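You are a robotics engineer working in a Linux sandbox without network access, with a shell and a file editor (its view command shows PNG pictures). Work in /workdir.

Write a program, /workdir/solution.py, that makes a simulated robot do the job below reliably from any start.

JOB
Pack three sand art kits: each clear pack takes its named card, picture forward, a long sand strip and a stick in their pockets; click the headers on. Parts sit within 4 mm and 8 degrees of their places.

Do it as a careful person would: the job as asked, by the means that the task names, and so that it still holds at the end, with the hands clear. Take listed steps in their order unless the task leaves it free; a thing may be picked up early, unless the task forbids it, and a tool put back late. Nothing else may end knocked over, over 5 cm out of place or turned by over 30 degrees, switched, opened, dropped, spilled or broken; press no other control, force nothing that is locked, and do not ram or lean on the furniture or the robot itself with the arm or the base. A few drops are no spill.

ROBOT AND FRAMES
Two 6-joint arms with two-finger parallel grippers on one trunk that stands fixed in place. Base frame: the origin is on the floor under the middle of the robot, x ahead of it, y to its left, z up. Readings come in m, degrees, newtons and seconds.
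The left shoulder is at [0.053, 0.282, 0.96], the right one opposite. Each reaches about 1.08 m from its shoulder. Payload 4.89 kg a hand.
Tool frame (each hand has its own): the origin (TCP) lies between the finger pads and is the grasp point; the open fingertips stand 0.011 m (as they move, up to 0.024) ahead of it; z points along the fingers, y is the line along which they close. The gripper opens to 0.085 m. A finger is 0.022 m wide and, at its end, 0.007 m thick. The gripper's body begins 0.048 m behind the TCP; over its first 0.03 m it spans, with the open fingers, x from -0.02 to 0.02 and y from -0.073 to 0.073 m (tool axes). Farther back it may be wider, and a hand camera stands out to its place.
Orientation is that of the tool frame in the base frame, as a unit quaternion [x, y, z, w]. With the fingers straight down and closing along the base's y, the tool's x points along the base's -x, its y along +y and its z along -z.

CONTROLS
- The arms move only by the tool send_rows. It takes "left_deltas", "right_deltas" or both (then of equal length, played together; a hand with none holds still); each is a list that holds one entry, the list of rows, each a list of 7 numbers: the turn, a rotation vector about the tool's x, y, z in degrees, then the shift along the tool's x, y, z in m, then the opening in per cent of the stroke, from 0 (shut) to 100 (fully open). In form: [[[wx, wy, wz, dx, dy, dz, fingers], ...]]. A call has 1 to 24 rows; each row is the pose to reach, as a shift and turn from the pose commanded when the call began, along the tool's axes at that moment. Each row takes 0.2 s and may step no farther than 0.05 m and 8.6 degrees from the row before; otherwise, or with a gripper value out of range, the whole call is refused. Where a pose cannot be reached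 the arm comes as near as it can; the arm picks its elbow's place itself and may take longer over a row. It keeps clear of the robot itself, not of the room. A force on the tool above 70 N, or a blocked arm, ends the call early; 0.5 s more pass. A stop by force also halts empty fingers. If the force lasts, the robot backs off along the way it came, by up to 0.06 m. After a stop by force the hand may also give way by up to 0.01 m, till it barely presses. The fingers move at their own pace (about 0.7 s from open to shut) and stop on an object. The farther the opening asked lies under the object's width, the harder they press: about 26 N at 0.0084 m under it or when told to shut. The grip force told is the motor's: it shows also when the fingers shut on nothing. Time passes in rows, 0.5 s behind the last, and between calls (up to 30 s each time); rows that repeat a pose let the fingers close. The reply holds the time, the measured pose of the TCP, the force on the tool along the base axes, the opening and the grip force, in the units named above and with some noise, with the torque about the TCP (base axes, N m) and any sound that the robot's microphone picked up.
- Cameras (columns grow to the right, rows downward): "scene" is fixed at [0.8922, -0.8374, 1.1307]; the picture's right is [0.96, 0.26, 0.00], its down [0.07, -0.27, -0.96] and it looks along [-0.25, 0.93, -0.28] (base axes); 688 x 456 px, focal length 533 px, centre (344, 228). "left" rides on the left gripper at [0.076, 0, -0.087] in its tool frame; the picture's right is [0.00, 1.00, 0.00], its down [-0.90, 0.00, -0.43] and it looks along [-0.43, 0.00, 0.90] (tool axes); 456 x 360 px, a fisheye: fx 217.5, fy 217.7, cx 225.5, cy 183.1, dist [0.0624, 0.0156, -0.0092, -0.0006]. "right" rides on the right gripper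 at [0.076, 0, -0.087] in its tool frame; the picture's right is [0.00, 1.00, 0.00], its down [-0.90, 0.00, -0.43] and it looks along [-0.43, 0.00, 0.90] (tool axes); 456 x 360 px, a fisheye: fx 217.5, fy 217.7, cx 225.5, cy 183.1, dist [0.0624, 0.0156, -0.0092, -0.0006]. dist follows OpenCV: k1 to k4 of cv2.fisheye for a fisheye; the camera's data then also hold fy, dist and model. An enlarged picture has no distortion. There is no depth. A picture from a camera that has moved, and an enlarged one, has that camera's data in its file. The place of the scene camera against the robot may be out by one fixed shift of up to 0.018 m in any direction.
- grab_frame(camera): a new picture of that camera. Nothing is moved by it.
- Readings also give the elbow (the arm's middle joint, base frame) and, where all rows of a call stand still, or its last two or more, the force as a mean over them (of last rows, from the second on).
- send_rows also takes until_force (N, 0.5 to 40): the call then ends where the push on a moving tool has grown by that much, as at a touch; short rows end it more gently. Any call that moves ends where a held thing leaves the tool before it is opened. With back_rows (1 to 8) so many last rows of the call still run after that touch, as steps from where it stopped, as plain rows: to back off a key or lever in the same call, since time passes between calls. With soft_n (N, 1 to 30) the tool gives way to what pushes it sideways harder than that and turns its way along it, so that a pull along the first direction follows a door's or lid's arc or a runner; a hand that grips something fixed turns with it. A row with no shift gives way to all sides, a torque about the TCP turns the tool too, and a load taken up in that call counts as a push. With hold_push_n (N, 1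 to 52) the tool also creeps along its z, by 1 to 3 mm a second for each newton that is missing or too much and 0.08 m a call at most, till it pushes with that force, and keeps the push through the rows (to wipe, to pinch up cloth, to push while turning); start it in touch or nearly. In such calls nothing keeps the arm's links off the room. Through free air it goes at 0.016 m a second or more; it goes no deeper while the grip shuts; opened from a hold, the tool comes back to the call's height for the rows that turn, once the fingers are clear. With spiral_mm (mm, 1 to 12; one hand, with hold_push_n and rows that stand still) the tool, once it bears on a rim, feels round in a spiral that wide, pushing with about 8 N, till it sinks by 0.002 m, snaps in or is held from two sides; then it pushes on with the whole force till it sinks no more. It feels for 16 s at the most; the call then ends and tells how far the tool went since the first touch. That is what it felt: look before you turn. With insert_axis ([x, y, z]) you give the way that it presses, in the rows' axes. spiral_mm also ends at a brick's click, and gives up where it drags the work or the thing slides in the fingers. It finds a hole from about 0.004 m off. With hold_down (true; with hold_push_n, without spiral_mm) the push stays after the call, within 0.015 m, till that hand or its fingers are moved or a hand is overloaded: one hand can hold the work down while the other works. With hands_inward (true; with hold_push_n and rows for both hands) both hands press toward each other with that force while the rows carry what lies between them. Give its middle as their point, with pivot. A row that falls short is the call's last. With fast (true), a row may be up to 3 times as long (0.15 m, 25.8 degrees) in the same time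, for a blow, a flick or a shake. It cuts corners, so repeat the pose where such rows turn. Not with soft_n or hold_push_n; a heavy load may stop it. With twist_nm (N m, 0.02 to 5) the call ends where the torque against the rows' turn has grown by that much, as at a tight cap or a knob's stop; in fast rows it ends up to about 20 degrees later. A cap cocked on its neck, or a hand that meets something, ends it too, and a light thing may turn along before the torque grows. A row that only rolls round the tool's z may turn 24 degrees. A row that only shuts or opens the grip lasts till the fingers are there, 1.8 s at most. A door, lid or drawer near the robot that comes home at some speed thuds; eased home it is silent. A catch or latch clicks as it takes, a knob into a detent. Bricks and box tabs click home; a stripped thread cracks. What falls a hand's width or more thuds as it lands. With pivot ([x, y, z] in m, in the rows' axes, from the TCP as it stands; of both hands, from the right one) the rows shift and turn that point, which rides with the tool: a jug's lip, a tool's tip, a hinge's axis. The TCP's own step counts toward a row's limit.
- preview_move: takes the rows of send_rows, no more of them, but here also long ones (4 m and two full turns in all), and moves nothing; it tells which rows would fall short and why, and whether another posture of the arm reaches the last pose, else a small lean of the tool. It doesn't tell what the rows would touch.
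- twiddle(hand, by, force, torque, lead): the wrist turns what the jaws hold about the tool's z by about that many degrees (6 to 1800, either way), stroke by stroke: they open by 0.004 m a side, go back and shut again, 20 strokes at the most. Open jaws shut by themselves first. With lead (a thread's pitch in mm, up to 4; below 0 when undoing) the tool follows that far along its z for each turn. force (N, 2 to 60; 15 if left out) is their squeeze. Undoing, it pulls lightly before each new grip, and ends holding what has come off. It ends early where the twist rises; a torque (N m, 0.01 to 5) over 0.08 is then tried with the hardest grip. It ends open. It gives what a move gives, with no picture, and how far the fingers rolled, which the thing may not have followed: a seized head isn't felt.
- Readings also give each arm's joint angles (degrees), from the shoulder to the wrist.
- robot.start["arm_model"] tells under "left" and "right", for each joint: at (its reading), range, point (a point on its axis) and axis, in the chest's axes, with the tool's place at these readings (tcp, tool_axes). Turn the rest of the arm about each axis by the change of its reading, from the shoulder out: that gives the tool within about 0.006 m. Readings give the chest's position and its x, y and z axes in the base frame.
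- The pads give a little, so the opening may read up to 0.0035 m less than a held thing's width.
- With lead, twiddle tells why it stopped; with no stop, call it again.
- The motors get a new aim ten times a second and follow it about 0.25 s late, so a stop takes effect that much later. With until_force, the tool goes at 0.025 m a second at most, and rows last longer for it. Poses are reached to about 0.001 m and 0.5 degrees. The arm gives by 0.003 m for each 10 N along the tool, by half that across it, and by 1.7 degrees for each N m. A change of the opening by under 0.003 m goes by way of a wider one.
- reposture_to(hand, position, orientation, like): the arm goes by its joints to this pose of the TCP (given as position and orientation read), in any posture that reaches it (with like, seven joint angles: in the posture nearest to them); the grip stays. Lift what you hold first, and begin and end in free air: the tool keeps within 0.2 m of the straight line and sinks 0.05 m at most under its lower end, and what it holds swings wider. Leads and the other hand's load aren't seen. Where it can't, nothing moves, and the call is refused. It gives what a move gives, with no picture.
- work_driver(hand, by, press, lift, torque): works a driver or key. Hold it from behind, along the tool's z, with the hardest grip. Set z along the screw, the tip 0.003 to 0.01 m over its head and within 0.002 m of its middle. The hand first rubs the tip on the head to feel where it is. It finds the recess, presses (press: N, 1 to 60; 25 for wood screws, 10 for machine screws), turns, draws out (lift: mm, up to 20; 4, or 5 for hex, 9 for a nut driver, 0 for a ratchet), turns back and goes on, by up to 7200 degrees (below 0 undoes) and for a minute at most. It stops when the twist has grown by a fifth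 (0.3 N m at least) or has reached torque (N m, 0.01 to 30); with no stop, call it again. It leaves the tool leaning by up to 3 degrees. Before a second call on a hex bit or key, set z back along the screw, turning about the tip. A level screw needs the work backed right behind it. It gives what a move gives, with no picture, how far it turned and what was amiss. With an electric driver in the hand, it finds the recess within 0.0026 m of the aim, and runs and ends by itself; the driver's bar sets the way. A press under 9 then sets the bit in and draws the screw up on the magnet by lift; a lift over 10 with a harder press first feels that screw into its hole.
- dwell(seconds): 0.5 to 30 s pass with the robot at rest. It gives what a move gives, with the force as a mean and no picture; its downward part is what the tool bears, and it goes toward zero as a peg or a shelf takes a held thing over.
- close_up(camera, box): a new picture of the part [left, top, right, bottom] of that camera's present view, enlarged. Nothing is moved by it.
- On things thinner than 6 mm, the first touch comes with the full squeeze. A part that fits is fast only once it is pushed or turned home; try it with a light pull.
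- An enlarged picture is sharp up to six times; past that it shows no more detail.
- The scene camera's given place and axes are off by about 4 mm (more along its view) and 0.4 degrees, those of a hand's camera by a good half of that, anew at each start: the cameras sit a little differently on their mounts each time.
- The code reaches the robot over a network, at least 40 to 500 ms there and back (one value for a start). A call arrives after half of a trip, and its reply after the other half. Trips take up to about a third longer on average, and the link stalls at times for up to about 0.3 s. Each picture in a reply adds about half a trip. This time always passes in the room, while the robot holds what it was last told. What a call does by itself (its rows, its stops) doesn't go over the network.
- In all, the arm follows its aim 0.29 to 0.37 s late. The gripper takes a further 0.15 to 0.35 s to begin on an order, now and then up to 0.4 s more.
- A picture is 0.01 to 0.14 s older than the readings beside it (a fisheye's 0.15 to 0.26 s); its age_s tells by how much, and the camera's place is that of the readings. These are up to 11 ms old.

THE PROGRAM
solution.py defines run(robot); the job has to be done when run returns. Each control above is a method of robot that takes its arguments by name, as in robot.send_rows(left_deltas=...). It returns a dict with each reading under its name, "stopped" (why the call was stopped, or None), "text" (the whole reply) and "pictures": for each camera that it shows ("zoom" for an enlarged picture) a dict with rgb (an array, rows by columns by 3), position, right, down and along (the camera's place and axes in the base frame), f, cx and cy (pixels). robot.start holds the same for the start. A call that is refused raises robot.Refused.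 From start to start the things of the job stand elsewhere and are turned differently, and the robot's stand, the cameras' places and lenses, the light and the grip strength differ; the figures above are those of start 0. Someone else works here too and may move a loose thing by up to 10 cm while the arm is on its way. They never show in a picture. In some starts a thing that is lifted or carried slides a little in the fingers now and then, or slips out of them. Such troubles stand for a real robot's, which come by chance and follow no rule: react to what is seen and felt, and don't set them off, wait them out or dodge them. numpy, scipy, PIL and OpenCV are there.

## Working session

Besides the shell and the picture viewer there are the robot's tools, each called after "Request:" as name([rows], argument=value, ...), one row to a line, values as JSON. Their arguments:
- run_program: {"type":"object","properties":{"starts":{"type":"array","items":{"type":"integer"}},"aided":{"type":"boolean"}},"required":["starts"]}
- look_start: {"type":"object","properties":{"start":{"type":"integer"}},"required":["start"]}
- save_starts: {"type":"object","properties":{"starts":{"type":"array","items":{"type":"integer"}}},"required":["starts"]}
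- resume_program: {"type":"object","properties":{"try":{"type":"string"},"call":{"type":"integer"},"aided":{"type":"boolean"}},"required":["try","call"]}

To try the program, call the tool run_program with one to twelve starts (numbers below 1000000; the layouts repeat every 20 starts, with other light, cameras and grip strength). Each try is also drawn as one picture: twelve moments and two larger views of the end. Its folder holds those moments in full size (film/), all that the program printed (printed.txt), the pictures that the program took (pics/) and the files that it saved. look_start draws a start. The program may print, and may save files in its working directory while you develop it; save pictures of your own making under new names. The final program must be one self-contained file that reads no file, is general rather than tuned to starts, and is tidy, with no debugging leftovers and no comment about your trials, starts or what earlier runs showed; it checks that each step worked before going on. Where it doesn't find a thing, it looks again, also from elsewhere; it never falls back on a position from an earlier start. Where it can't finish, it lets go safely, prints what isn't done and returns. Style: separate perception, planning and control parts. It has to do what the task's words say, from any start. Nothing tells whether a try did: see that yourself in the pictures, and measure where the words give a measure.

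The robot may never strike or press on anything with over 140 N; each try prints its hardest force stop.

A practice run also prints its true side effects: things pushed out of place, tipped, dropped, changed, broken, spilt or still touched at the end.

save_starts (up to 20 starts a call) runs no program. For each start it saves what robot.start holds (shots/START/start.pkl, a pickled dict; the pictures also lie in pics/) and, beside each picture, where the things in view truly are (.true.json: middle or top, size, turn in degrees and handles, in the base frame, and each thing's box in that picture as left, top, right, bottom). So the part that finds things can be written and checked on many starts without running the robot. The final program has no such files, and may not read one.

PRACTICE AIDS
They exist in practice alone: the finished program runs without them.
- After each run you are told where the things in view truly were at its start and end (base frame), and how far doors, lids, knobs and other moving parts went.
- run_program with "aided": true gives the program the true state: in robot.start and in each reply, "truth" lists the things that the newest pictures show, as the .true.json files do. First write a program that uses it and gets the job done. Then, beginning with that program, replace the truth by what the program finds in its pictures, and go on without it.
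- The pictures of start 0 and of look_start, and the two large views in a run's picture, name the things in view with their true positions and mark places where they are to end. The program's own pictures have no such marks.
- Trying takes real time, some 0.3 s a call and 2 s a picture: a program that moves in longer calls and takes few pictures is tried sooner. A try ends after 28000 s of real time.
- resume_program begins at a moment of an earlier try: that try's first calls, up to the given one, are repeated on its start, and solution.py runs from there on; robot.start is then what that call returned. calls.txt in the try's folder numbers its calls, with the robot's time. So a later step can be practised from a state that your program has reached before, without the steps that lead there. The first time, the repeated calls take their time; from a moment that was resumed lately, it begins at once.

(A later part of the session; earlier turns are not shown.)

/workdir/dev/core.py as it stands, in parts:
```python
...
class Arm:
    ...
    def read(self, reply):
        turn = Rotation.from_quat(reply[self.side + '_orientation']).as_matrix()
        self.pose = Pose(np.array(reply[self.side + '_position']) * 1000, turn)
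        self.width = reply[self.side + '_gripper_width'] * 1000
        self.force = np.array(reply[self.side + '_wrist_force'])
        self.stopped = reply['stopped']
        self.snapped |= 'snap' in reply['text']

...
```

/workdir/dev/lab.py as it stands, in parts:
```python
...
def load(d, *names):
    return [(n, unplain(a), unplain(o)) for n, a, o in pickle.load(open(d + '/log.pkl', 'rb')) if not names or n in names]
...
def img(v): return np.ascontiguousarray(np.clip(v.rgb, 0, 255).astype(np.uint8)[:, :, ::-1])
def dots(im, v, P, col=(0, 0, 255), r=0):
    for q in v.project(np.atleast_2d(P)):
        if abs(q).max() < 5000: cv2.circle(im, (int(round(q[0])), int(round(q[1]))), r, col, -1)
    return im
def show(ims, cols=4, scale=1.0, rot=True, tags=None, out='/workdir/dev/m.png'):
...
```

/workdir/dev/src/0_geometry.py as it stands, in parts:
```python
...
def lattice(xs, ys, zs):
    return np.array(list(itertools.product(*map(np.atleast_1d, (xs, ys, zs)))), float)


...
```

Request:
run_program(starts=[280,281,262,263,267,268,270,271,273,274,277,279], aided=true)

```text
start 280: the program ran to its end; ended at 708 s after 307 calls; force stops 0; side effects: none; picture: runs/027_start280/film.png
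truly, at the start (base frame, m): fish card middle [0.759, 0.42, 0.824], turned -90.0 degrees; car card middle [0.815, 0.342, 0.824], turned -90.0 degrees; deer card middle [0.703, 0.498, 0.824], turned -90.0 degrees; long sand strip middle [0.702, -0.095, 0.798], turned -90.0 degrees; long bamboo stick middle [0.704, -0.139, 0.809], turned -90.0 degrees; long sand strip middle [0.762, -0.095, 0.798], turned -90.0 degrees; long bamboo stick middle [0.764, -0.139, 0.809], turned -90.0 degrees; long sand strip middle [0.822, -0.095, 0.798], turned -90.0 degrees; long bamboo stick middle [0.824, -0.139, 0.809], turned -90.0 degrees; red header middle [0.881, -0.175, 0.781], turned -116.0 degrees; red header middle [0.893, -0.309, 0.781], turned 95.0 degrees; red header middle [0.756, -0.225, 0.781], turned 57.0 degrees; clear triple pack middle [0.756, 0.115, 0.829], turned -90.0 degrees
truly, at the end (base frame, m): fish card middle [0.759, 0.42, 0.824], turned -90.0 degrees; car card middle [0.815, 0.342, 0.824], turned -90.0 degrees; deer card middle [0.703, 0.498, 0.824], turned -90.0 degrees; long sand strip middle [0.702, -0.095, 0.798], turned -90.0 degrees; long bamboo stick middle [0.751, 0.186, 0.844], turned 112.0 degrees; long sand strip middle [0.762, -0.095, 0.798], turned -90.0 degrees; long bamboo stick middle [0.751, 0.09, 0.844], turned -22.0 degrees; long sand strip middle [0.822, -0.095, 0.798], turned -90.0 degrees; long bamboo stick middle [0.751, -0.01, 0.844], turned 23.0 degrees; red header middle [0.881, -0.175, 0.781], turned -116.0 degrees; red header middle [0.893, -0.309, 0.781], turned 95.0 degrees; red header middle [0.756, -0.225, 0.781], turned 57.0 degrees; clear triple pack middle [0.755, 0.115, 0.829], turned -90.0 degrees

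start 281: the program ran to its end; ended at 417 s after 167 calls; force stops 0; side effects: none; picture: runs/027_start281/film.png
truly, at the start (base frame, m): fish card middle [0.709, 0.42, 0.824], turned -90.0 degrees; car card middle [0.765, 0.342, 0.824], turned -90.0 degrees; deer card middle [0.653, 0.498, 0.824], turned -90.0 degrees; long sand strip middle [0.652, -0.095, 0.798], turned -90.0 degrees; long bamboo stick middle [0.654, -0.139, 0.809], turned -90.0 degrees; long sand strip middle [0.712, -0.095, 0.798], turned -90.0 degrees; long bamboo stick middle [0.714, -0.139, 0.809], turned -90.0 degrees; long sand strip middle [0.772, -0.095, 0.798], turned -90.0 degrees; long bamboo stick middle [0.774, -0.139, 0.809], turned -90.0 degrees; red header middle [0.709, -0.244, 0.781], turned -24.0 degrees; red header middle [0.803, -0.346, 0.781], turned -48.0 degrees; red header middle [0.833, -0.208, 0.781], turned 83.0 degrees; clear triple pack middle [0.706, 0.115, 0.829], turned -90.0 degrees
truly, at the end (base frame, m): fish card middle [0.709, 0.42, 0.824], turned -90.0 degrees; car card middle [0.765, 0.342, 0.824], turned -90.0 degrees; deer card middle [0.653, 0.498, 0.824], turned -90.0 degrees; long sand strip middle [0.942, 0.129, 0.766], turned -88.0 degrees; long bamboo stick middle [0.654, -0.139, 0.809], turned -90.0 degrees; long sand strip middle [0.701, 0.133, 0.855], turned 89.0 degrees; long bamboo stick middle [0.714, -0.139, 0.809], turned -90.0 degrees; long sand strip middle [0.701, 0.231, 0.855], turned 90.0 degrees; long bamboo stick middle [0.774, -0.139, 0.809], turned -90.0 degrees; red header middle [0.709, -0.244, 0.781], turned -24.0 degrees; red header middle [0.803, -0.346, 0.781], turned -48.0 degrees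; red header middle [0.833, -0.208, 0.781], turned 83.0 degrees; clear triple pack middle [0.706, 0.115, 0.829], turned -90.0 degrees

start 262: the program ran to its end; ended at 267 s after 145 calls; force stops 0; side effects: none; picture: runs/027_start262/film.png
truly, at the start (base frame, m): fish card middle [0.709, 0.32, 0.824], turned -90.0 degrees; car card middle [0.765, 0.242, 0.824], turned -90.0 degrees; deer card middle [0.653, 0.398, 0.824], turned -90.0 degrees; long sand strip middle [0.652, -0.195, 0.798], turned -90.0 degrees; long bamboo stick middle [0.654, -0.239, 0.809], turned -90.0 degrees; long sand strip middle [0.712, -0.195, 0.798], turned -90.0 degrees; long bamboo stick middle [0.714, -0.239, 0.809], turned -90.0 degrees; long sand strip middle [0.772, -0.195, 0.798], turned -90.0 degrees; long bamboo stick middle [0.774, -0.239, 0.809], turned -90.0 degrees; red header middle [0.617, -0.085, 0.781], turned -85.0 degrees; red header middle [0.73, -0.403, 0.781], turned -127.0 degrees; red header middle [0.831, -0.314, 0.781], turned -94.0 degrees; clear triple pack middle [0.706, 0.015, 0.829], turned -90.0 degrees
truly, at the end (base frame, m): fish card middle [0.709, 0.32, 0.824], turned -90.0 degrees; car card middle [0.765, 0.242, 0.824], turned -90.0 degrees; deer card middle [0.653, 0.398, 0.824], turned -90.0 degrees; long sand strip middle [0.652, -0.195, 0.798], turned -90.0 degrees; long bamboo stick middle [0.654, -0.239, 0.809], turned -90.0 degrees; long sand strip middle [0.712, -0.195, 0.798], turned -90.0 degrees; long bamboo stick middle [0.714, -0.239, 0.809], turned -90.0 degrees; long sand strip middle [0.772, -0.195, 0.798], turned -90.0 degrees; long bamboo stick middle [0.769, -0.235, 0.809], turned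 -68.0 degrees; red header middle [0.704, 0.014, 0.905], turned -90.0 degrees; red header middle [0.76, -0.319, 0.768], turned 45.0 degrees; red header middle [0.704, 0.111, 0.905], turned -90.0 degrees; bottle middle [0.72, 0.611, 0.778], turned 180.0 degrees

start 263: the program ran to its end; ended at 423 s after 170 calls; force stops 0; side effects: none; picture: runs/027_start263/film.png
truly, at the start (base frame, m): fish card middle [0.659, 0.27, 0.824], turned -90.0 degrees; car card middle [0.715, 0.192, 0.824], turned -90.0 degrees; deer card middle [0.603, 0.348, 0.824], turned -90.0 degrees; long sand strip middle [0.602, -0.245, 0.798], turned -90.0 degrees; long bamboo stick middle [0.604, -0.289, 0.809], turned -90.0 degrees; long sand strip middle [0.662, -0.245, 0.798], turned -90.0 degrees; long bamboo stick middle [0.664, -0.289, 0.809], turned -90.0 degrees; long sand strip middle [0.722, -0.245, 0.798], turned -90.0 degrees; long bamboo stick middle [0.724, -0.289, 0.809], turned -90.0 degrees; red header middle [0.796, -0.26, 0.781], turned 87.0 degrees; red header middle [0.653, -0.442, 0.781], turned 102.0 degrees; red header middle [0.781, -0.374, 0.781], turned 91.0 degrees; clear triple pack middle [0.656, -0.035, 0.829], turned -90.0 degrees; small usb plug middle [0.746, -0.073, 0.763], turned -30.0 degrees
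truly, at the end (base frame, m): fish card middle [0.659, 0.27, 0.824], turned -90.0 degrees; car card middle [0.715, 0.192, 0.824], turned -90.0 degrees; deer card middle [0.603, 0.348, 0.824], turned -90.0 degrees; long sand strip middle [0.651, 0.081, 0.855], turned -90.0 degrees; long bamboo stick middle [0.604, -0.289, 0.809], turned -90.0 degrees; long sand strip middle [0.737, -0.015, 0.763], turned -90.0 degrees; long bamboo stick middle [0.664, -0.289, 0.809], turned -90.0 degrees; long sand strip middle [0.651, -0.017, 0.855], turned 90.0 degrees; long bamboo stick middle [0.724, -0.289, 0.809], turned -90.0 degrees; red header middle [0.796, -0.26, 0.781], turned 87.0 degrees; red header middle [0.653, -0.442, 0.781], turned 102.0 degrees; red header middle [0.781, -0.374, 0.781], turned 91.0 degrees; bottle middle [0.67, 0.561, 0.778], turned 180.0 degrees; bottle middle [0.76, 0.551, 0.778], turned -90.0 degrees

start 267: the program ran to its end; ended at 254 s after 96 calls; force stops 0; side effects: none; picture: runs/027_start267/film.png
truly, at the start (base frame, m): fish card middle [0.809, 0.37, 0.824], turned -90.0 degrees; car card middle [0.865, 0.292, 0.824], turned -90.0 degrees; deer card middle [0.753, 0.448, 0.824], turned -90.0 degrees; long sand strip middle [0.752, -0.145, 0.798], turned -90.0 degrees; long bamboo stick middle [0.754, -0.189, 0.809], turned -90.0 degrees; long sand strip middle [0.812, -0.145, 0.798], turned -90.0 degrees; long bamboo stick middle [0.814, -0.189, 0.809], turned -90.0 degrees; long sand strip middle [0.872, -0.145, 0.798], turned -90.0 degrees; long bamboo stick middle [0.874, -0.189, 0.809], turned -90.0 degrees; red header middle [0.727, -0.031, 0.781], turned 120.0 degrees; red header middle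 [0.803, -0.428, 0.781], turned -66.0 degrees; red header middle [0.909, -0.305, 0.781], turned 120.0 degrees
truly, at the end (base frame, m): fish card middle [0.809, 0.37, 0.824], turned -90.0 degrees; car card middle [0.865, 0.292, 0.824], turned -90.0 degrees; deer card middle [0.753, 0.448, 0.824], turned -90.0 degrees; long sand strip middle [0.752, -0.145, 0.798], turned -90.0 degrees; long bamboo stick middle [0.855, 0.174, 0.761], turned -171.0 degrees; long sand strip middle [0.812, -0.145, 0.798], turned -90.0 degrees; long bamboo stick middle [0.814, -0.189, 0.809], turned -90.0 degrees; long sand strip middle [0.872, -0.145, 0.798], turned -90.0 degrees; long bamboo stick middle [0.874, -0.189, 0.809], turned -90.0 degrees; red header middle [0.727, -0.031, 0.781], turned 120.0 degrees; red header middle [0.803, -0.428, 0.781], turned -66.0 degrees; red header middle [0.909, -0.305, 0.781], turned 120.0 degrees

start 268: the program ran to its end; ended at 632 s after 266 calls; force stops 0; side effects: none; picture: runs/027_start268/film.png
truly, at the start (base frame, m): fish card middle [0.759, 0.32, 0.824], turned -90.0 degrees; car card middle [0.815, 0.242, 0.824], turned -90.0 degrees; deer card middle [0.703, 0.398, 0.824], turned -90.0 degrees; long sand strip middle [0.702, -0.195, 0.798], turned -90.0 degrees; long bamboo stick middle [0.704, -0.239, 0.809], turned -90.0 degrees; long sand strip middle [0.762, -0.195, 0.798], turned -90.0 degrees; long bamboo stick middle [0.764, -0.239, 0.809], turned -90.0 degrees; long sand strip middle [0.822, -0.195, 0.798], turned -90.0 degrees; long bamboo stick middle [0.824, -0.239, 0.809], turned -90.0 degrees; red header middle [0.726, -0.321, 0.781], turned 11.0 degrees; red header middle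 [0.728, -0.448, 0.781], turned 137.0 degrees; red header middle [0.883, -0.391, 0.781], turned -119.0 degrees; clear triple pack middle [0.756, 0.015, 0.829], turned -90.0 degrees
truly, at the end (base frame, m): fish card middle [0.853, 0.126, 0.761], turned -168.0 degrees; car card middle [0.759, 0.015, 0.83], turned -90.0 degrees; deer card middle [0.76, -0.082, 0.83], turned -90.0 degrees; long sand strip middle [0.702, -0.195, 0.798], turned -90.0 degrees; long bamboo stick middle [0.704, -0.239, 0.809], turned -90.0 degrees; long sand strip middle [0.762, -0.195, 0.798], turned -90.0 degrees; long bamboo stick middle [0.764, -0.239, 0.809], turned -90.0 degrees; long sand strip middle [0.822, -0.195, 0.798], turned -90.0 degrees; long bamboo stick middle [0.824, -0.239, 0.809], turned -90.0 degrees; red header middle [0.726, -0.321, 0.781], turned 11.0 degrees; red header middle [0.728, -0.448, 0.781], turned 137.0 degrees; red header middle [0.883, -0.391, 0.781], turned -119.0 degrees; bottle middle [0.77, 0.611, 0.778], turned -180.0 degrees
truly, parts that move: yellow tray right inner wall turns from 90 (shut) to 0 (open) degrees: 0 at the start, 0 to 0 on the way, 0 at the end

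start 270: the program ran to its end; ended at 475 s after 209 calls; force stops 0; side effects: kit card fish on the floor; picture: runs/027_start270/film.png
truly, at the start (base frame, m): fish card middle [0.709, 0.37, 0.824], turned -90.0 degrees; car card middle [0.765, 0.292, 0.824], turned -90.0 degrees; deer card middle [0.653, 0.448, 0.824], turned -90.0 degrees; long sand strip middle [0.652, -0.145, 0.798], turned -90.0 degrees; long bamboo stick middle [0.654, -0.189, 0.809], turned -90.0 degrees; long sand strip middle [0.712, -0.145, 0.798], turned -90.0 degrees; long bamboo stick middle [0.714, -0.189, 0.809], turned -90.0 degrees; long sand strip middle [0.772, -0.145, 0.798], turned -90.0 degrees; long bamboo stick middle [0.774, -0.189, 0.809], turned -90.0 degrees; red header middle [0.725, -0.325, 0.781], turned 55.0 degrees; red header middle [0.828, -0.218, 0.781], turned 76.0 degrees; red header middle [0.825, -0.06, 0.781], turned -4.0 degrees; clear triple pack middle [0.706, 0.065, 0.829], turned -90.0 degrees
truly, at the end (base frame, m): fish card middle [0.224, -0.563, 0.001], turned -177.0 degrees; car card middle [0.709, 0.065, 0.83], turned -90.0 degrees; deer card middle [0.71, -0.031, 0.83], turned -91.0 degrees; long sand strip middle [0.652, -0.145, 0.798], turned -90.0 degrees; long bamboo stick middle [0.654, -0.189, 0.809], turned -90.0 degrees; long sand strip middle [0.712, -0.145, 0.798], turned -90.0 degrees; long bamboo stick middle [0.714, -0.189, 0.809], turned -90.0 degrees; long sand strip middle [0.772, -0.145, 0.798], turned -90.0 degrees; long bamboo stick middle [0.774, -0.189, 0.809], turned -90.0 degrees; red header middle [0.725, -0.325, 0.781], turned 55.0 degrees; red header middle [0.828, -0.218, 0.781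], turned 76.0 degrees; red header middle [0.825, -0.06, 0.781], turned -4.0 degrees

start 271: the program ran to its end; ended at 857 s after 280 calls; force stops 0; side effects: none; picture: runs/027_start271/film.png
truly, at the start (base frame, m): fish card middle [0.709, 0.32, 0.824], turned -90.0 degrees; car card middle [0.765, 0.242, 0.824], turned -90.0 degrees; deer card middle [0.653, 0.398, 0.824], turned -90.0 degrees; long sand strip middle [0.652, -0.195, 0.798], turned -90.0 degrees; long bamboo stick middle [0.654, -0.239, 0.809], turned -90.0 degrees; long sand strip middle [0.712, -0.195, 0.798], turned -90.0 degrees; long bamboo stick middle [0.714, -0.239, 0.809], turned -90.0 degrees; long sand strip middle [0.772, -0.195, 0.798], turned -90.0 degrees; long bamboo stick middle [0.774, -0.239, 0.809], turned -90.0 degrees; red header middle [0.682, -0.311, 0.781], turned -154.0 degrees; red header middle [0.645, -0.104, 0.781], turned -88.0 degrees; red header middle [0.846, -0.121, 0.781], turned -80.0 degrees; clear triple pack middle [0.706, 0.015, 0.829], turned -90.0 degrees
truly, at the end (base frame, m): fish card middle [0.709, 0.32, 0.824], turned -90.0 degrees; car card middle [0.765, 0.242, 0.824], turned -90.0 degrees; deer card middle [0.653, 0.398, 0.824], turned -90.0 degrees; long sand strip middle [0.652, -0.195, 0.798], turned -90.0 degrees; long bamboo stick middle [0.654, -0.239, 0.809], turned -90.0 degrees; long sand strip middle [0.712, -0.195, 0.798], turned -90.0 degrees; long bamboo stick middle [0.714, -0.239, 0.809], turned -90.0 degrees; long sand strip middle [0.772, -0.195, 0.798], turned -90.0 degrees; long bamboo stick middle [0.774, -0.239, 0.809], turned -90.0 degrees; red header middle [0.705, 0.111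, 0.905], turned -90.0 degrees; red header middle [0.645, -0.104, 0.781], turned -88.0 degrees; red header middle [0.705, 0.014, 0.905], turned -90.0 degrees; bottle middle [0.72, 0.611, 0.778], turned 180.0 degrees

start 273: the program ran to its end; ended at 698 s after 275 calls; force stops 0; side effects: none; picture: runs/027_start273/film.png
truly, at the start (base frame, m): fish card middle [0.759, 0.22, 0.824], turned -90.0 degrees; car card middle [0.815, 0.142, 0.824], turned -90.0 degrees; deer card middle [0.703, 0.298, 0.824], turned -90.0 degrees; long sand strip middle [0.702, -0.295, 0.798], turned -90.0 degrees; long bamboo stick middle [0.704, -0.339, 0.809], turned -90.0 degrees; long sand strip middle [0.762, -0.295, 0.798], turned -90.0 degrees; long bamboo stick middle [0.764, -0.339, 0.809], turned -90.0 degrees; long sand strip middle [0.822, -0.295, 0.798], turned -90.0 degrees; long bamboo stick middle [0.824, -0.339, 0.809], turned -90.0 degrees; red header middle [0.695, -0.432, 0.781], turned -89.0 degrees; red header middle [0.763, -0.432, 0.781], turned -87.0 degrees; red header middle [0.848, -0.474, 0.781], turned 66.0 degrees; clear triple pack middle [0.756, -0.085, 0.829], turned -90.0 degrees
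truly, at the end (base frame, m): fish card middle [0.759, 0.22, 0.824], turned -90.0 degrees; car card middle [0.815, 0.142, 0.824], turned -90.0 degrees; deer card middle [0.703, 0.298, 0.824], turned -90.0 degrees; long sand strip middle [0.702, -0.295, 0.798], turned -90.0 degrees; long bamboo stick middle [0.751, -0.016, 0.844], turned -113.0 degrees; long sand strip middle [0.762, -0.295, 0.798], turned -90.0 degrees; long bamboo stick middle [0.751, -0.111, 0.844], turned -113.0 degrees; long sand strip middle [0.822, -0.295, 0.798], turned -90.0 degrees; long bamboo stick middle [0.751, -0.208, 0.844], turned 23.0 degrees; red header middle [0.695, -0.432, 0.781], turned -89.0 degrees; red header middle [0.763, -0.432, 0.781], turned -87.0 degrees; red header middle [0.848, -0.474, 0.781], turned 66.0 degrees; bottle middle [0.77, 0.511, 0.778], turned -180.0 degrees

start 274: the program ran to its end; ended at 122 s after 59 calls; force stops 0; side effects: none; picture: runs/027_start274/film.png
truly, at the start (base frame, m): fish card middle [0.759, 0.32, 0.824], turned -90.0 degrees; car card middle [0.815, 0.242, 0.824], turned -90.0 degrees; deer card middle [0.703, 0.398, 0.824], turned -90.0 degrees; long sand strip middle [0.702, -0.195, 0.798], turned -90.0 degrees; long bamboo stick middle [0.704, -0.239, 0.809], turned -90.0 degrees; long sand strip middle [0.762, -0.195, 0.798], turned -90.0 degrees; long bamboo stick middle [0.764, -0.239, 0.809], turned -90.0 degrees; long sand strip middle [0.822, -0.195, 0.798], turned -90.0 degrees; long bamboo stick middle [0.824, -0.239, 0.809], turned -90.0 degrees; red header middle [0.893, -0.247, 0.781], turned -79.0 degrees; red header middle [0.815, -0.323, 0.781], turned 97.0 degrees; red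 header middle [0.734, -0.397, 0.781], turned 33.0 degrees; clear triple pack middle [0.756, 0.015, 0.829], turned -90.0 degrees
truly, at the end (base frame, m): fish card middle [0.827, 0.104, 0.776], turned -90.0 degrees; car card middle [0.815, 0.242, 0.824], turned -90.0 degrees; deer card middle [0.703, 0.398, 0.824], turned -90.0 degrees; long sand strip middle [0.702, -0.195, 0.798], turned -90.0 degrees; long bamboo stick middle [0.704, -0.239, 0.809], turned -90.0 degrees; long sand strip middle [0.762, -0.195, 0.798], turned -90.0 degrees; long bamboo stick middle [0.764, -0.239, 0.809], turned -90.0 degrees; long sand strip middle [0.822, -0.195, 0.798], turned -90.0 degrees; long bamboo stick middle [0.824, -0.239, 0.809], turned -90.0 degrees; red header middle [0.893, -0.247, 0.781], turned -79.0 degrees; red header middle [0.815, -0.323, 0.781], turned 97.0 degrees; red header middle [0.734, -0.397, 0.781], turned 33.0 degrees; bottle middle [0.77, 0.611, 0.778], turned 180.0 degrees

start 277: the program ran to its end; ended at 442 s after 193 calls; force stops 0; side effects: kit strip on the floor; kit strip on the floor; picture: runs/027_start277/film.png
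truly, at the start (base frame, m): fish card middle [0.709, 0.42, 0.824], turned -90.0 degrees; car card middle [0.765, 0.342, 0.824], turned -90.0 degrees; deer card middle [0.653, 0.498, 0.824], turned -90.0 degrees; long sand strip middle [0.652, -0.095, 0.798], turned -90.0 degrees; long bamboo stick middle [0.654, -0.139, 0.809], turned -90.0 degrees; long sand strip middle [0.712, -0.095, 0.798], turned -90.0 degrees; long bamboo stick middle [0.714, -0.139, 0.809], turned -90.0 degrees; long sand strip middle [0.772, -0.095, 0.798], turned -90.0 degrees; long bamboo stick middle [0.774, -0.139, 0.809], turned -90.0 degrees; red header middle [0.819, -0.229, 0.781], turned 58.0 degrees; red header middle [0.803, 0.001, 0.781], turned 123.0 degrees; red header middle [0.696, -0.342, 0.781], turned -33.0 degrees; clear triple pack middle [0.706, 0.115, 0.829], turned -90.0 degrees; small usb plug middle [0.796, 0.077, 0.763], turned -30.0 degrees
truly, at the end (base frame, m): fish card middle [0.709, 0.42, 0.824], turned -90.0 degrees; car card middle [0.765, 0.342, 0.824], turned -90.0 degrees; deer card middle [0.653, 0.498, 0.824], turned -90.0 degrees; long sand strip middle [0.566, 0.954, 0.003], turned 17.0 degrees; long bamboo stick middle [0.649, -0.139, 0.809], turned -68.0 degrees; long sand strip middle [0.355, -0.133, 0.003], turned -146.0 degrees; long bamboo stick middle [0.714, -0.139, 0.809], turned -90.0 degrees; long sand strip middle [0.7, 0.231, 0.855], turned -90.0 degrees; long bamboo stick middle [0.774, -0.139, 0.809], turned -90.0 degrees; red header middle [0.819, -0.229, 0.781], turned 58.0 degrees; red header middle [0.803, 0.001, 0.781], turned 123.0 degrees; red header middle [0.696, -0.342, 0.781], turned -33.0 degrees; clear triple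 pack middle [0.705, 0.115, 0.829], turned -90.0 degrees

start 279: the program ran to its end; ended at 766 s after 373 calls; force stops 0; side effects: none; picture: runs/027_start279/film.png
truly, at the start (base frame, m): fish card middle [0.709, 0.37, 0.824], turned -90.0 degrees; car card middle [0.765, 0.292, 0.824], turned -90.0 degrees; deer card middle [0.653, 0.448, 0.824], turned -90.0 degrees; long sand strip middle [0.652, -0.145, 0.798], turned -90.0 degrees; long bamboo stick middle [0.654, -0.189, 0.809], turned -90.0 degrees; long sand strip middle [0.712, -0.145, 0.798], turned -90.0 degrees; long bamboo stick middle [0.714, -0.189, 0.809], turned -90.0 degrees; long sand strip middle [0.772, -0.145, 0.798], turned -90.0 degrees; long bamboo stick middle [0.774, -0.189, 0.809], turned -90.0 degrees; red header middle [0.67, -0.401, 0.781], turned 95.0 degrees; red header middle [0.834, -0.13, 0.781], turned -94.0 degrees; red header middle [0.798, -0.315, 0.781], turned -138.0 degrees; clear triple pack middle [0.706, 0.065, 0.829], turned -90.0 degrees; small usb plug middle [0.796, 0.027, 0.763], turned -30.0 degrees
truly, at the end (base frame, m): fish card middle [0.709, 0.162, 0.83], turned -90.0 degrees; car card middle [0.709, 0.066, 0.83], turned -90.0 degrees; deer card middle [0.78, -0.027, 0.777], turned -77.0 degrees; long sand strip middle [0.652, -0.145, 0.798], turned -90.0 degrees; long bamboo stick middle [0.654, -0.189, 0.809], turned -90.0 degrees; long sand strip middle [0.712, -0.145, 0.798], turned -90.0 degrees; long bamboo stick middle [0.714, -0.189, 0.809], turned -90.0 degrees; long sand strip middle [0.772, -0.145, 0.798], turned -90.0 degrees; long bamboo stick middle [0.774, -0.189, 0.809], turned -90.0 degrees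; red header middle [0.67, -0.401, 0.781], turned 95.0 degrees; red header middle [0.834, -0.13, 0.781], turned -94.0 degrees; red header middle [0.798, -0.315, 0.781], turned -138.0 degrees; clear triple pack middle [0.705, 0.065, 0.829], turned -90.0 degrees; small usb plug middle [0.803, 0.04, 0.763], turned -34.0 degrees; usb lead middle [0.906, 0.085, 0.762]; large usb plug middle [0.905, 0.254, 0.763], turned -90.0 degrees
truly, parts that move: yellow tray right inner wall turns from 90 (shut) to 0 (open) degrees: 0 at the start, 0 to 0 on the way, 0 at the end
```

```bash
cd /workdir/dev; ./rep3.sh 027
```

```text
262 
  drop header0 
  drop header0 
  drop header0 -> [54,-334,-19] y45 t108 S[124,-329,-7] ok RECOVERED ok 
263 
  drop ns ns ns strip0 -> [79,111,-23] y-90 t90 S[80,111,-25] Pl30 HO ok RECOVERED 
  drop strip1 -> [81,20,-23] y-90 t90 S[66,-210,14] ok RECOVERED 
267 
  drop stick0 -> [52,102,-26] y-171 t90 S[52,103,-25] PN wipe S[48,109,-25] PN noslide LOST 
268 
  drop card0 -> [96,111,-26] y-168 t90 S[67,227,47] Pl39 id1 nh miss miss nh miss HOfail putback S[28,228,-5] Pl0 id1 HO ok RECOVERED 
  drop card2 -> [83,21,-12] y-87 t77 S[83,21,-11] Pl27 id2 HO ok RECOVERED 
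270 
  drop ns card0 -> [-482,-629,-786] y-177 t90 
  drop card1 -> [70,102,-11] y-89 t75 S[71,102,-11] Pl24 id1 HO ok RECOVERED 
  drop card2 -> [68,-25,-9] y-90 t76 S[69,-24,-9] Pl28 id2 HO ok RECOVERED 
271 
  drop header0 -> [171,53,-18] y-94 t108 S[172,52,-20] PN wipe short S[159,55,-20] PN wipe S[145,53,-19] Pl30 nh miss nh miss nh miss HOfail putback S[145,55,-20] Pl42 HO ok RECOVERED 
  drop header1 -> [-1,98,119] y-90 t1 -> [142,-37,-16] y-83 t108 S[143,-36,-17] PN wipe S[131,1,-19] Pr42 HO ok RECOVERED 
273 
  drop stick0 -> [82,37,-25] y25 t90 S[83,39,-28] Pl9 HO ok RECOVERED 
  drop stick1 -> [87,46,-25] y179 t90 S[88,47,-27] Pr9 HO ok RECOVERED 
  drop stick2 -> [-5,-26,58] y-113 t177 -> [32,-295,9] y-95 t77 S[32,-295,7] Pr4 HO ok RECOVERED 
274 
  drop card0 -> [70,89,-11] y-90 t75 S[70,89,-11] PN noslide LOST 
277 short nh strip0 
  drop 
  drop ns ns ns strip0 -> [-138,840,-784] y17 t90 
  drop strip0 -> [9,-197,0] y-85 t90 S[7,-198,0] PN wipe S[66,-210,13] ok RECOVERED 
279 
  drop card0 -> [-60,305,-16] y-90 t101 S[-61,304,-17] Pl7 id0 HO ok RECOVERED 
  drop card1 -> [154,109,-24] y-90 t88 S[154,107,-27] Pl0 id1 HO ok RECOVERED 
  drop card2 -> [68,-92,-10] y-90 t74 S[67,-93,-9] Pr27 miss S[67,-93,-9] Pr29 nh miss S[67,-93,-9] Pr31 noslide short short short short short short short short short short idNone short short short short putback short short short short short short short short short short short short short short short short S[73,-92,-11] Pl31 short short short short short short short short short short short short short short short short short short short short short S[74,-91,-10] Pl55 short short short short short short LOST short short 
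280 stick0 
  drop short -> [-40,-316,-25] y12 t90 S[-40,-315,-24] Pr8 HO ok RECOVERED 
  drop stick1 -> [80,-9,-22] y-7 t94 S[79,-8,-21] Pl9 HO ok RECOVERED 
  drop stick2 -> [67,-118,-25] y31 t90 S[66,-116,-26] Pl25 short nh S[85,-113,-25] Pl8 HO ok RECOVERED 
281 
  drop strip0 -> [236,14,-21] y-88 t84 S[67,-210,14] ok RECOVERED 
  drop strip1 -> [91,-134,-24] y-22 t90 S[91,-133,-24] Pr10 HO ok RECOVERED 
```

```bash
cd /workdir/runs; awk '/AFTER DROP card 2/{f=1} f' 027_start279/said.txt | grep -v "strays" | sed -E 's/ +/ /g; s/the force on the tool changed by as much as was asked.*/touch/; s/out of reach, approached as far as the arm can/OOR/' | cut -c1-200 | head -32; echo; head -14 027_start277/said.txt | sed -E 's/ +/ /g' | cut -c1-170; echo;  grep -E "SEARCH|PINCH|WIPE|!" 027_start267/said.txt | sed -E 's/ +/ /g' | cut -c1-120
```

```text
449 AFTER DROP card 2 [78, 45, 254]
453 TRUTH [('deer card', [68, -92, -10], -90.0, 74)]
458 survey header 0 {0: [801.0, -315.0, -49.0], 1: [837.0, -129.0, -4.0], 2: [671.0, -400.0, 5.0]}
500 SEARCH card [67, -93, -9] [179.8 74.3 0. ]
500 PINCH PLAN right 27 77.0 [ 7.727e+02 -2.900e+01 7.889e+02 1.800e+02 -4.300e+00 -2.000e-01]
513 ! right [771.5 -28.8 812.6] 85.1 stopped in row 7 (right hand): touch
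513 take right False off [ 0.5 -0.2 -23.7] 85.1 [ 0.4 -0.1 1.2]
525 survey header 0 {0: [838.0, -129.0, -4.0], 1: [801.0, -315.0, -49.0], 2: [671.0, -400.0, 5.0]}
560 SEARCH card [67, -93, -9] [ -0.3 105.7 0. ]
560 PINCH PLAN right 29 77.0 [ 7.466e+02 -2.870e+01 7.966e+02 1.800e+02 5.700e+00 -3.000e-01]
581 ! right [747.3 -29.1 804.5] 85.1 stopped in row 17 (right hand): touch
587 NOT HELD right 77.0 [746.8 -29.3 804. ] 73.1
589 take right False off [-0.6 0.5 -7.6] 85.1 [-0.7 0. 2.3]
600 survey header 0 {0: [801.0, -315.0, -49.0], 1: [837.0, -129.0, -4.0], 2: [671.0, -400.0, 5.0]}
634 SEARCH card [67, -93, -9] [ 179.8 74.2 -180. ]
634 PINCH PLAN right 31 77.0 [ 7.860e+02 -2.890e+01 7.852e+02 1.800e+02 -4.200e+00 -2.000e-01]
634 NO SLIDE
661 take right True off [ 0.5 -0.2 6.7] 76.7 [ 0. -0.1 -0.6]
662 ! right [789.5 -28.3 780.6] 77.4 right hand OOR: row 3 (row 3: joint 6 at its end (1 is at the shoulder); short by 0.001
662 short right [789.5 -28.3 780.6 179.6 -4.5 13.7] [ 7.838e+02 -2.890e+01 8.151e+02 1.800e+02 -4.200e+00 -2.000e-01]
663 ! right [789.5 -28.3 780.8] 77.4 right hand OOR: row 1 (row 1: joint 6 at its end (1 is at the shoulder); short by 0.005
663 short right [789.5 -28.3 780.8 179.7 -4.4 13.9] [ 7.8380e+02 -2.8900e+01 1.0267e+03 1.8000e+02 -4.2000e+00 -2.0000e-01]
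664 ! right [789.4 -27.8 781.1] 77.4 right hand OOR: row 1 (row 1: joint 6 at its end (1 is at the shoulder); short by 0.005
664 short right [789.4 -27.8 781.1 179.6 -4.4 14. ] [ 741.4 64.1 1026.7 -180. 70. -125. ]
675 ! right [788.4 -26.4 782.8] 77.4 right hand OOR: row 1 (row 1: joint 6 at its end (1 is at the shoulder); short by 0.005
675 short right [788.4 -26.4 782.8 179.4 -4.1 14.3] [ 741.4 64.1 1026.7 -180. 70. -110. ]
686 ! right [788. -25.1 783.5] 77.4 right hand OOR: row 1 (row 1: joint 6 at its end (1 is at the shoulder); short by 0.005
686 short right [788. -25.1 783.5 179.5 -4.1 14.3] [ 741.4 64.1 1026.7 180. 70. -140. ]
697 IDENTIFY None
698 ! right [787.2 -23.8 783.6] 77.4 right hand OOR: row 1 (row 1: joint 6 at its end (1 is at the shoulder); short by 0.001
698 short right [787.2 -23.8 783.6 179.4 -4. 14.7] [ 7.838e+02 -2.890e+01 8.151e+02 1.800e+02 -4.200e+00 -2.000e-01]
699 ! right [787. -23. 782.3] 77.5 stopped in row 3 (right hand): touch

27 MODE strip
37 survey strip 0 {0: [772.0, -95.0, 0.0], 1: [712.0, -95.0, 0.0], 2: [652.0, -95.0, 1.0]}
37 choose strip 0 5 [652, -95, 762, 0, 0, 1]
48 grip 5.6 [-0.4 -0.2 -0.2]
48 take right True off [-0.6 0.3 0. ] 5.6 [-0.4 -0.2 -0.2]
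50 ! right [ 652. -100.5 885.8] 0.1 stopped in row 7 (right hand): the held thing left the tool; the commanded pose is now the measured one
50 short right [ 652. -100.5 885.8 -179.9 10.1 -88.8] [651.7 -99.7 886.1 180. 10.2 -89. ]
54 NOT HELD right 6 [ 652. -100.5 885.8] 0.1
54 AFTER DROP strip 0 [-55, -214, 50]
54 INJECTED DROP at [ 589.4 -99.2 1057.1]
60 grip 0.0 [-0.5 -1.8 0.9]
60 TRUTH []
71 survey strip 0 {0: [773.0, -95.0, 0.0], 1: [651.0, -96.0, 1.0], 2: [712.0, -95.0, 0.0]}
71 choose strip 0 5 [651, -96, 763, 0, 0, 1]

67 ! right [ 864. 125.5 1003.2] 12.7 heard: thud
148 SEARCH stick [52, 103, -25] [98.8 90. 0. ]
148 PINCH PLAN None None None None
182 ! left [868.3 167.3 786.8] 0.0 stopped in row 17 (left hand): the force on the tool changed by as much as was asked;
185 ! left [861.9 181.4 786.8] 0.0 stopped in row 9 (left hand): the force on the tool changed by as much as was asked; 
185 WIPE left [-9.5 16.5 0. ] [861.9 181.4 786.8] [3.9 2.4 1. ] lean 2
245 SEARCH stick [48, 109, -25] [-81.3 90. 0. ]
245 PINCH PLAN None None None None
```

```bash
cd /workdir/runs; for d in 268 271; do grep -m1 -B22 "HAND OVER False" 027_start$d/said.txt | grep -v strays | tail -14| sed -E 's/ +/ /g; s/the force on the tool changed by as much as was asked.*/touch/; s/out of reach, approached as far as the arm can/OOR/' | cut -c1-150; echo; done; grep -A1 -E "!.*(reach|block)" 027_start271/said.txt 027_start280/said.txt | sed -E 's/ +/ /g; s/out of reach, approached as far as the arm can/OOR/' | cut -c1-200
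```

```text
69 survey header 0 {0: [885.0, -393.0, -29.0], 1: [727.0, -323.0, -79.0], 2: [729.0, -451.0, 48.0]}
134 SEARCH card [67, 227, 47] [ 1.9 5.3 180. ]
134 PINCH PLAN left 39 77.0 [ 813.4 241.2 838. -180. 64.7 -178.1]
154 take left True off [ 0.9 -0.4 5.8] 77.2 [-1.7 2.7 1.1]
186 IDENTIFY 1
198 grip 0.0 [ 0.4 -0.3 -0.6]
201 NOT HELD right 1 [ 774.4 -31.3 1068.7] 0.0
203 take right False off [-1. 0.5 -1.4] 35.0 [ 0.3 -1. -1.9]
212 ! right [ 772.2 -30.4 1072.3] 35.2 stopped in row 15 (right hand): touch
212 take right False off [-0.4 -0.7 -3.9] 35.2 [-0.8 0. 1.1]
222 grip 0.1 [-0.1 -0.5 -0.7]
226 NOT HELD right 1 [ 775.2 -33.1 1064.5] 0.1
228 take right False off [-0.2 1.5 0. ] 34.7 [0.2 0.1 0.8]
230 HAND OVER False

292 SEARCH header [145, 53, -19] [ 20.1 108. 0. ]
292 PINCH PLAN left 30 10 [ 829.8 102.3 795.6 -160.9 19. 116.5]
321 ! left [829.8 103.6 799.2] 22.4 stopped in row 21 (left hand): touch
325 take left True off [-0.5 -0.7 -3.3] 10.5 [-0.2 0. 5.5]
350 grip 0.1 [ 0.7 0.4 -0.3]
355 NOT HELD right 3 [ 738.6 -11.8 1038.8] 0.1
357 take right False off [ 0.4 -0.7 0.4] 20.8 [ 0.1 -0.2 -0.3]
369 grip 0.0 [0.7 0.4 0.3]
373 NOT HELD right 3 [ 734.9 -9.9 1041.3] 0.0
375 take right False off [-0.5 -0.9 0.2] 21.0 [-0.1 -0.1 -0.7]
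387 grip 0.0 [-0.7 -0.4 -0.2]
392 NOT HELD right 3 [ 742.6 -13.1 1037.6] 0.0
394 take right False off [0. 0. 0.] 21.1 [0.4 0.2 0.4]
397 HAND OVER False
```

```bash
cd /workdir/dev; cat > /tmp/a.py <<'E'
exec(open('/workdir/dev/lab.py').read())
L=load('/workdir/runs/027_start279','measure_fallen')
n,a,o=L[2]; views=a[0]; ims=[]
for v in views:
    im=img(v); dots(im,v,o@lattice(0,(-38.5,38.5),range(0,119,6)),(255,0,0),1); ims.append(im)
show(ims,cols=3)
E
python3 /tmp/a.py; ls ../runs/027_start279/film; awk '$2>500 && $2<520' ../runs/027_start279/calls.txt
```

```text
00_0s.png
01_28s.png
02_59s.png
03_105s.png
04_140s.png
05_184s.png
06_234s.png
07_291s.png
08_366s.png
09_508s.png
10_632s.png
11_766s.png
241 500.4 s send_rows
242 500.5 s close_up
243 508.4 s send_rows
244 511.1 s send_rows
245 513.1 s send_rows
246 516.8 s send_rows
```

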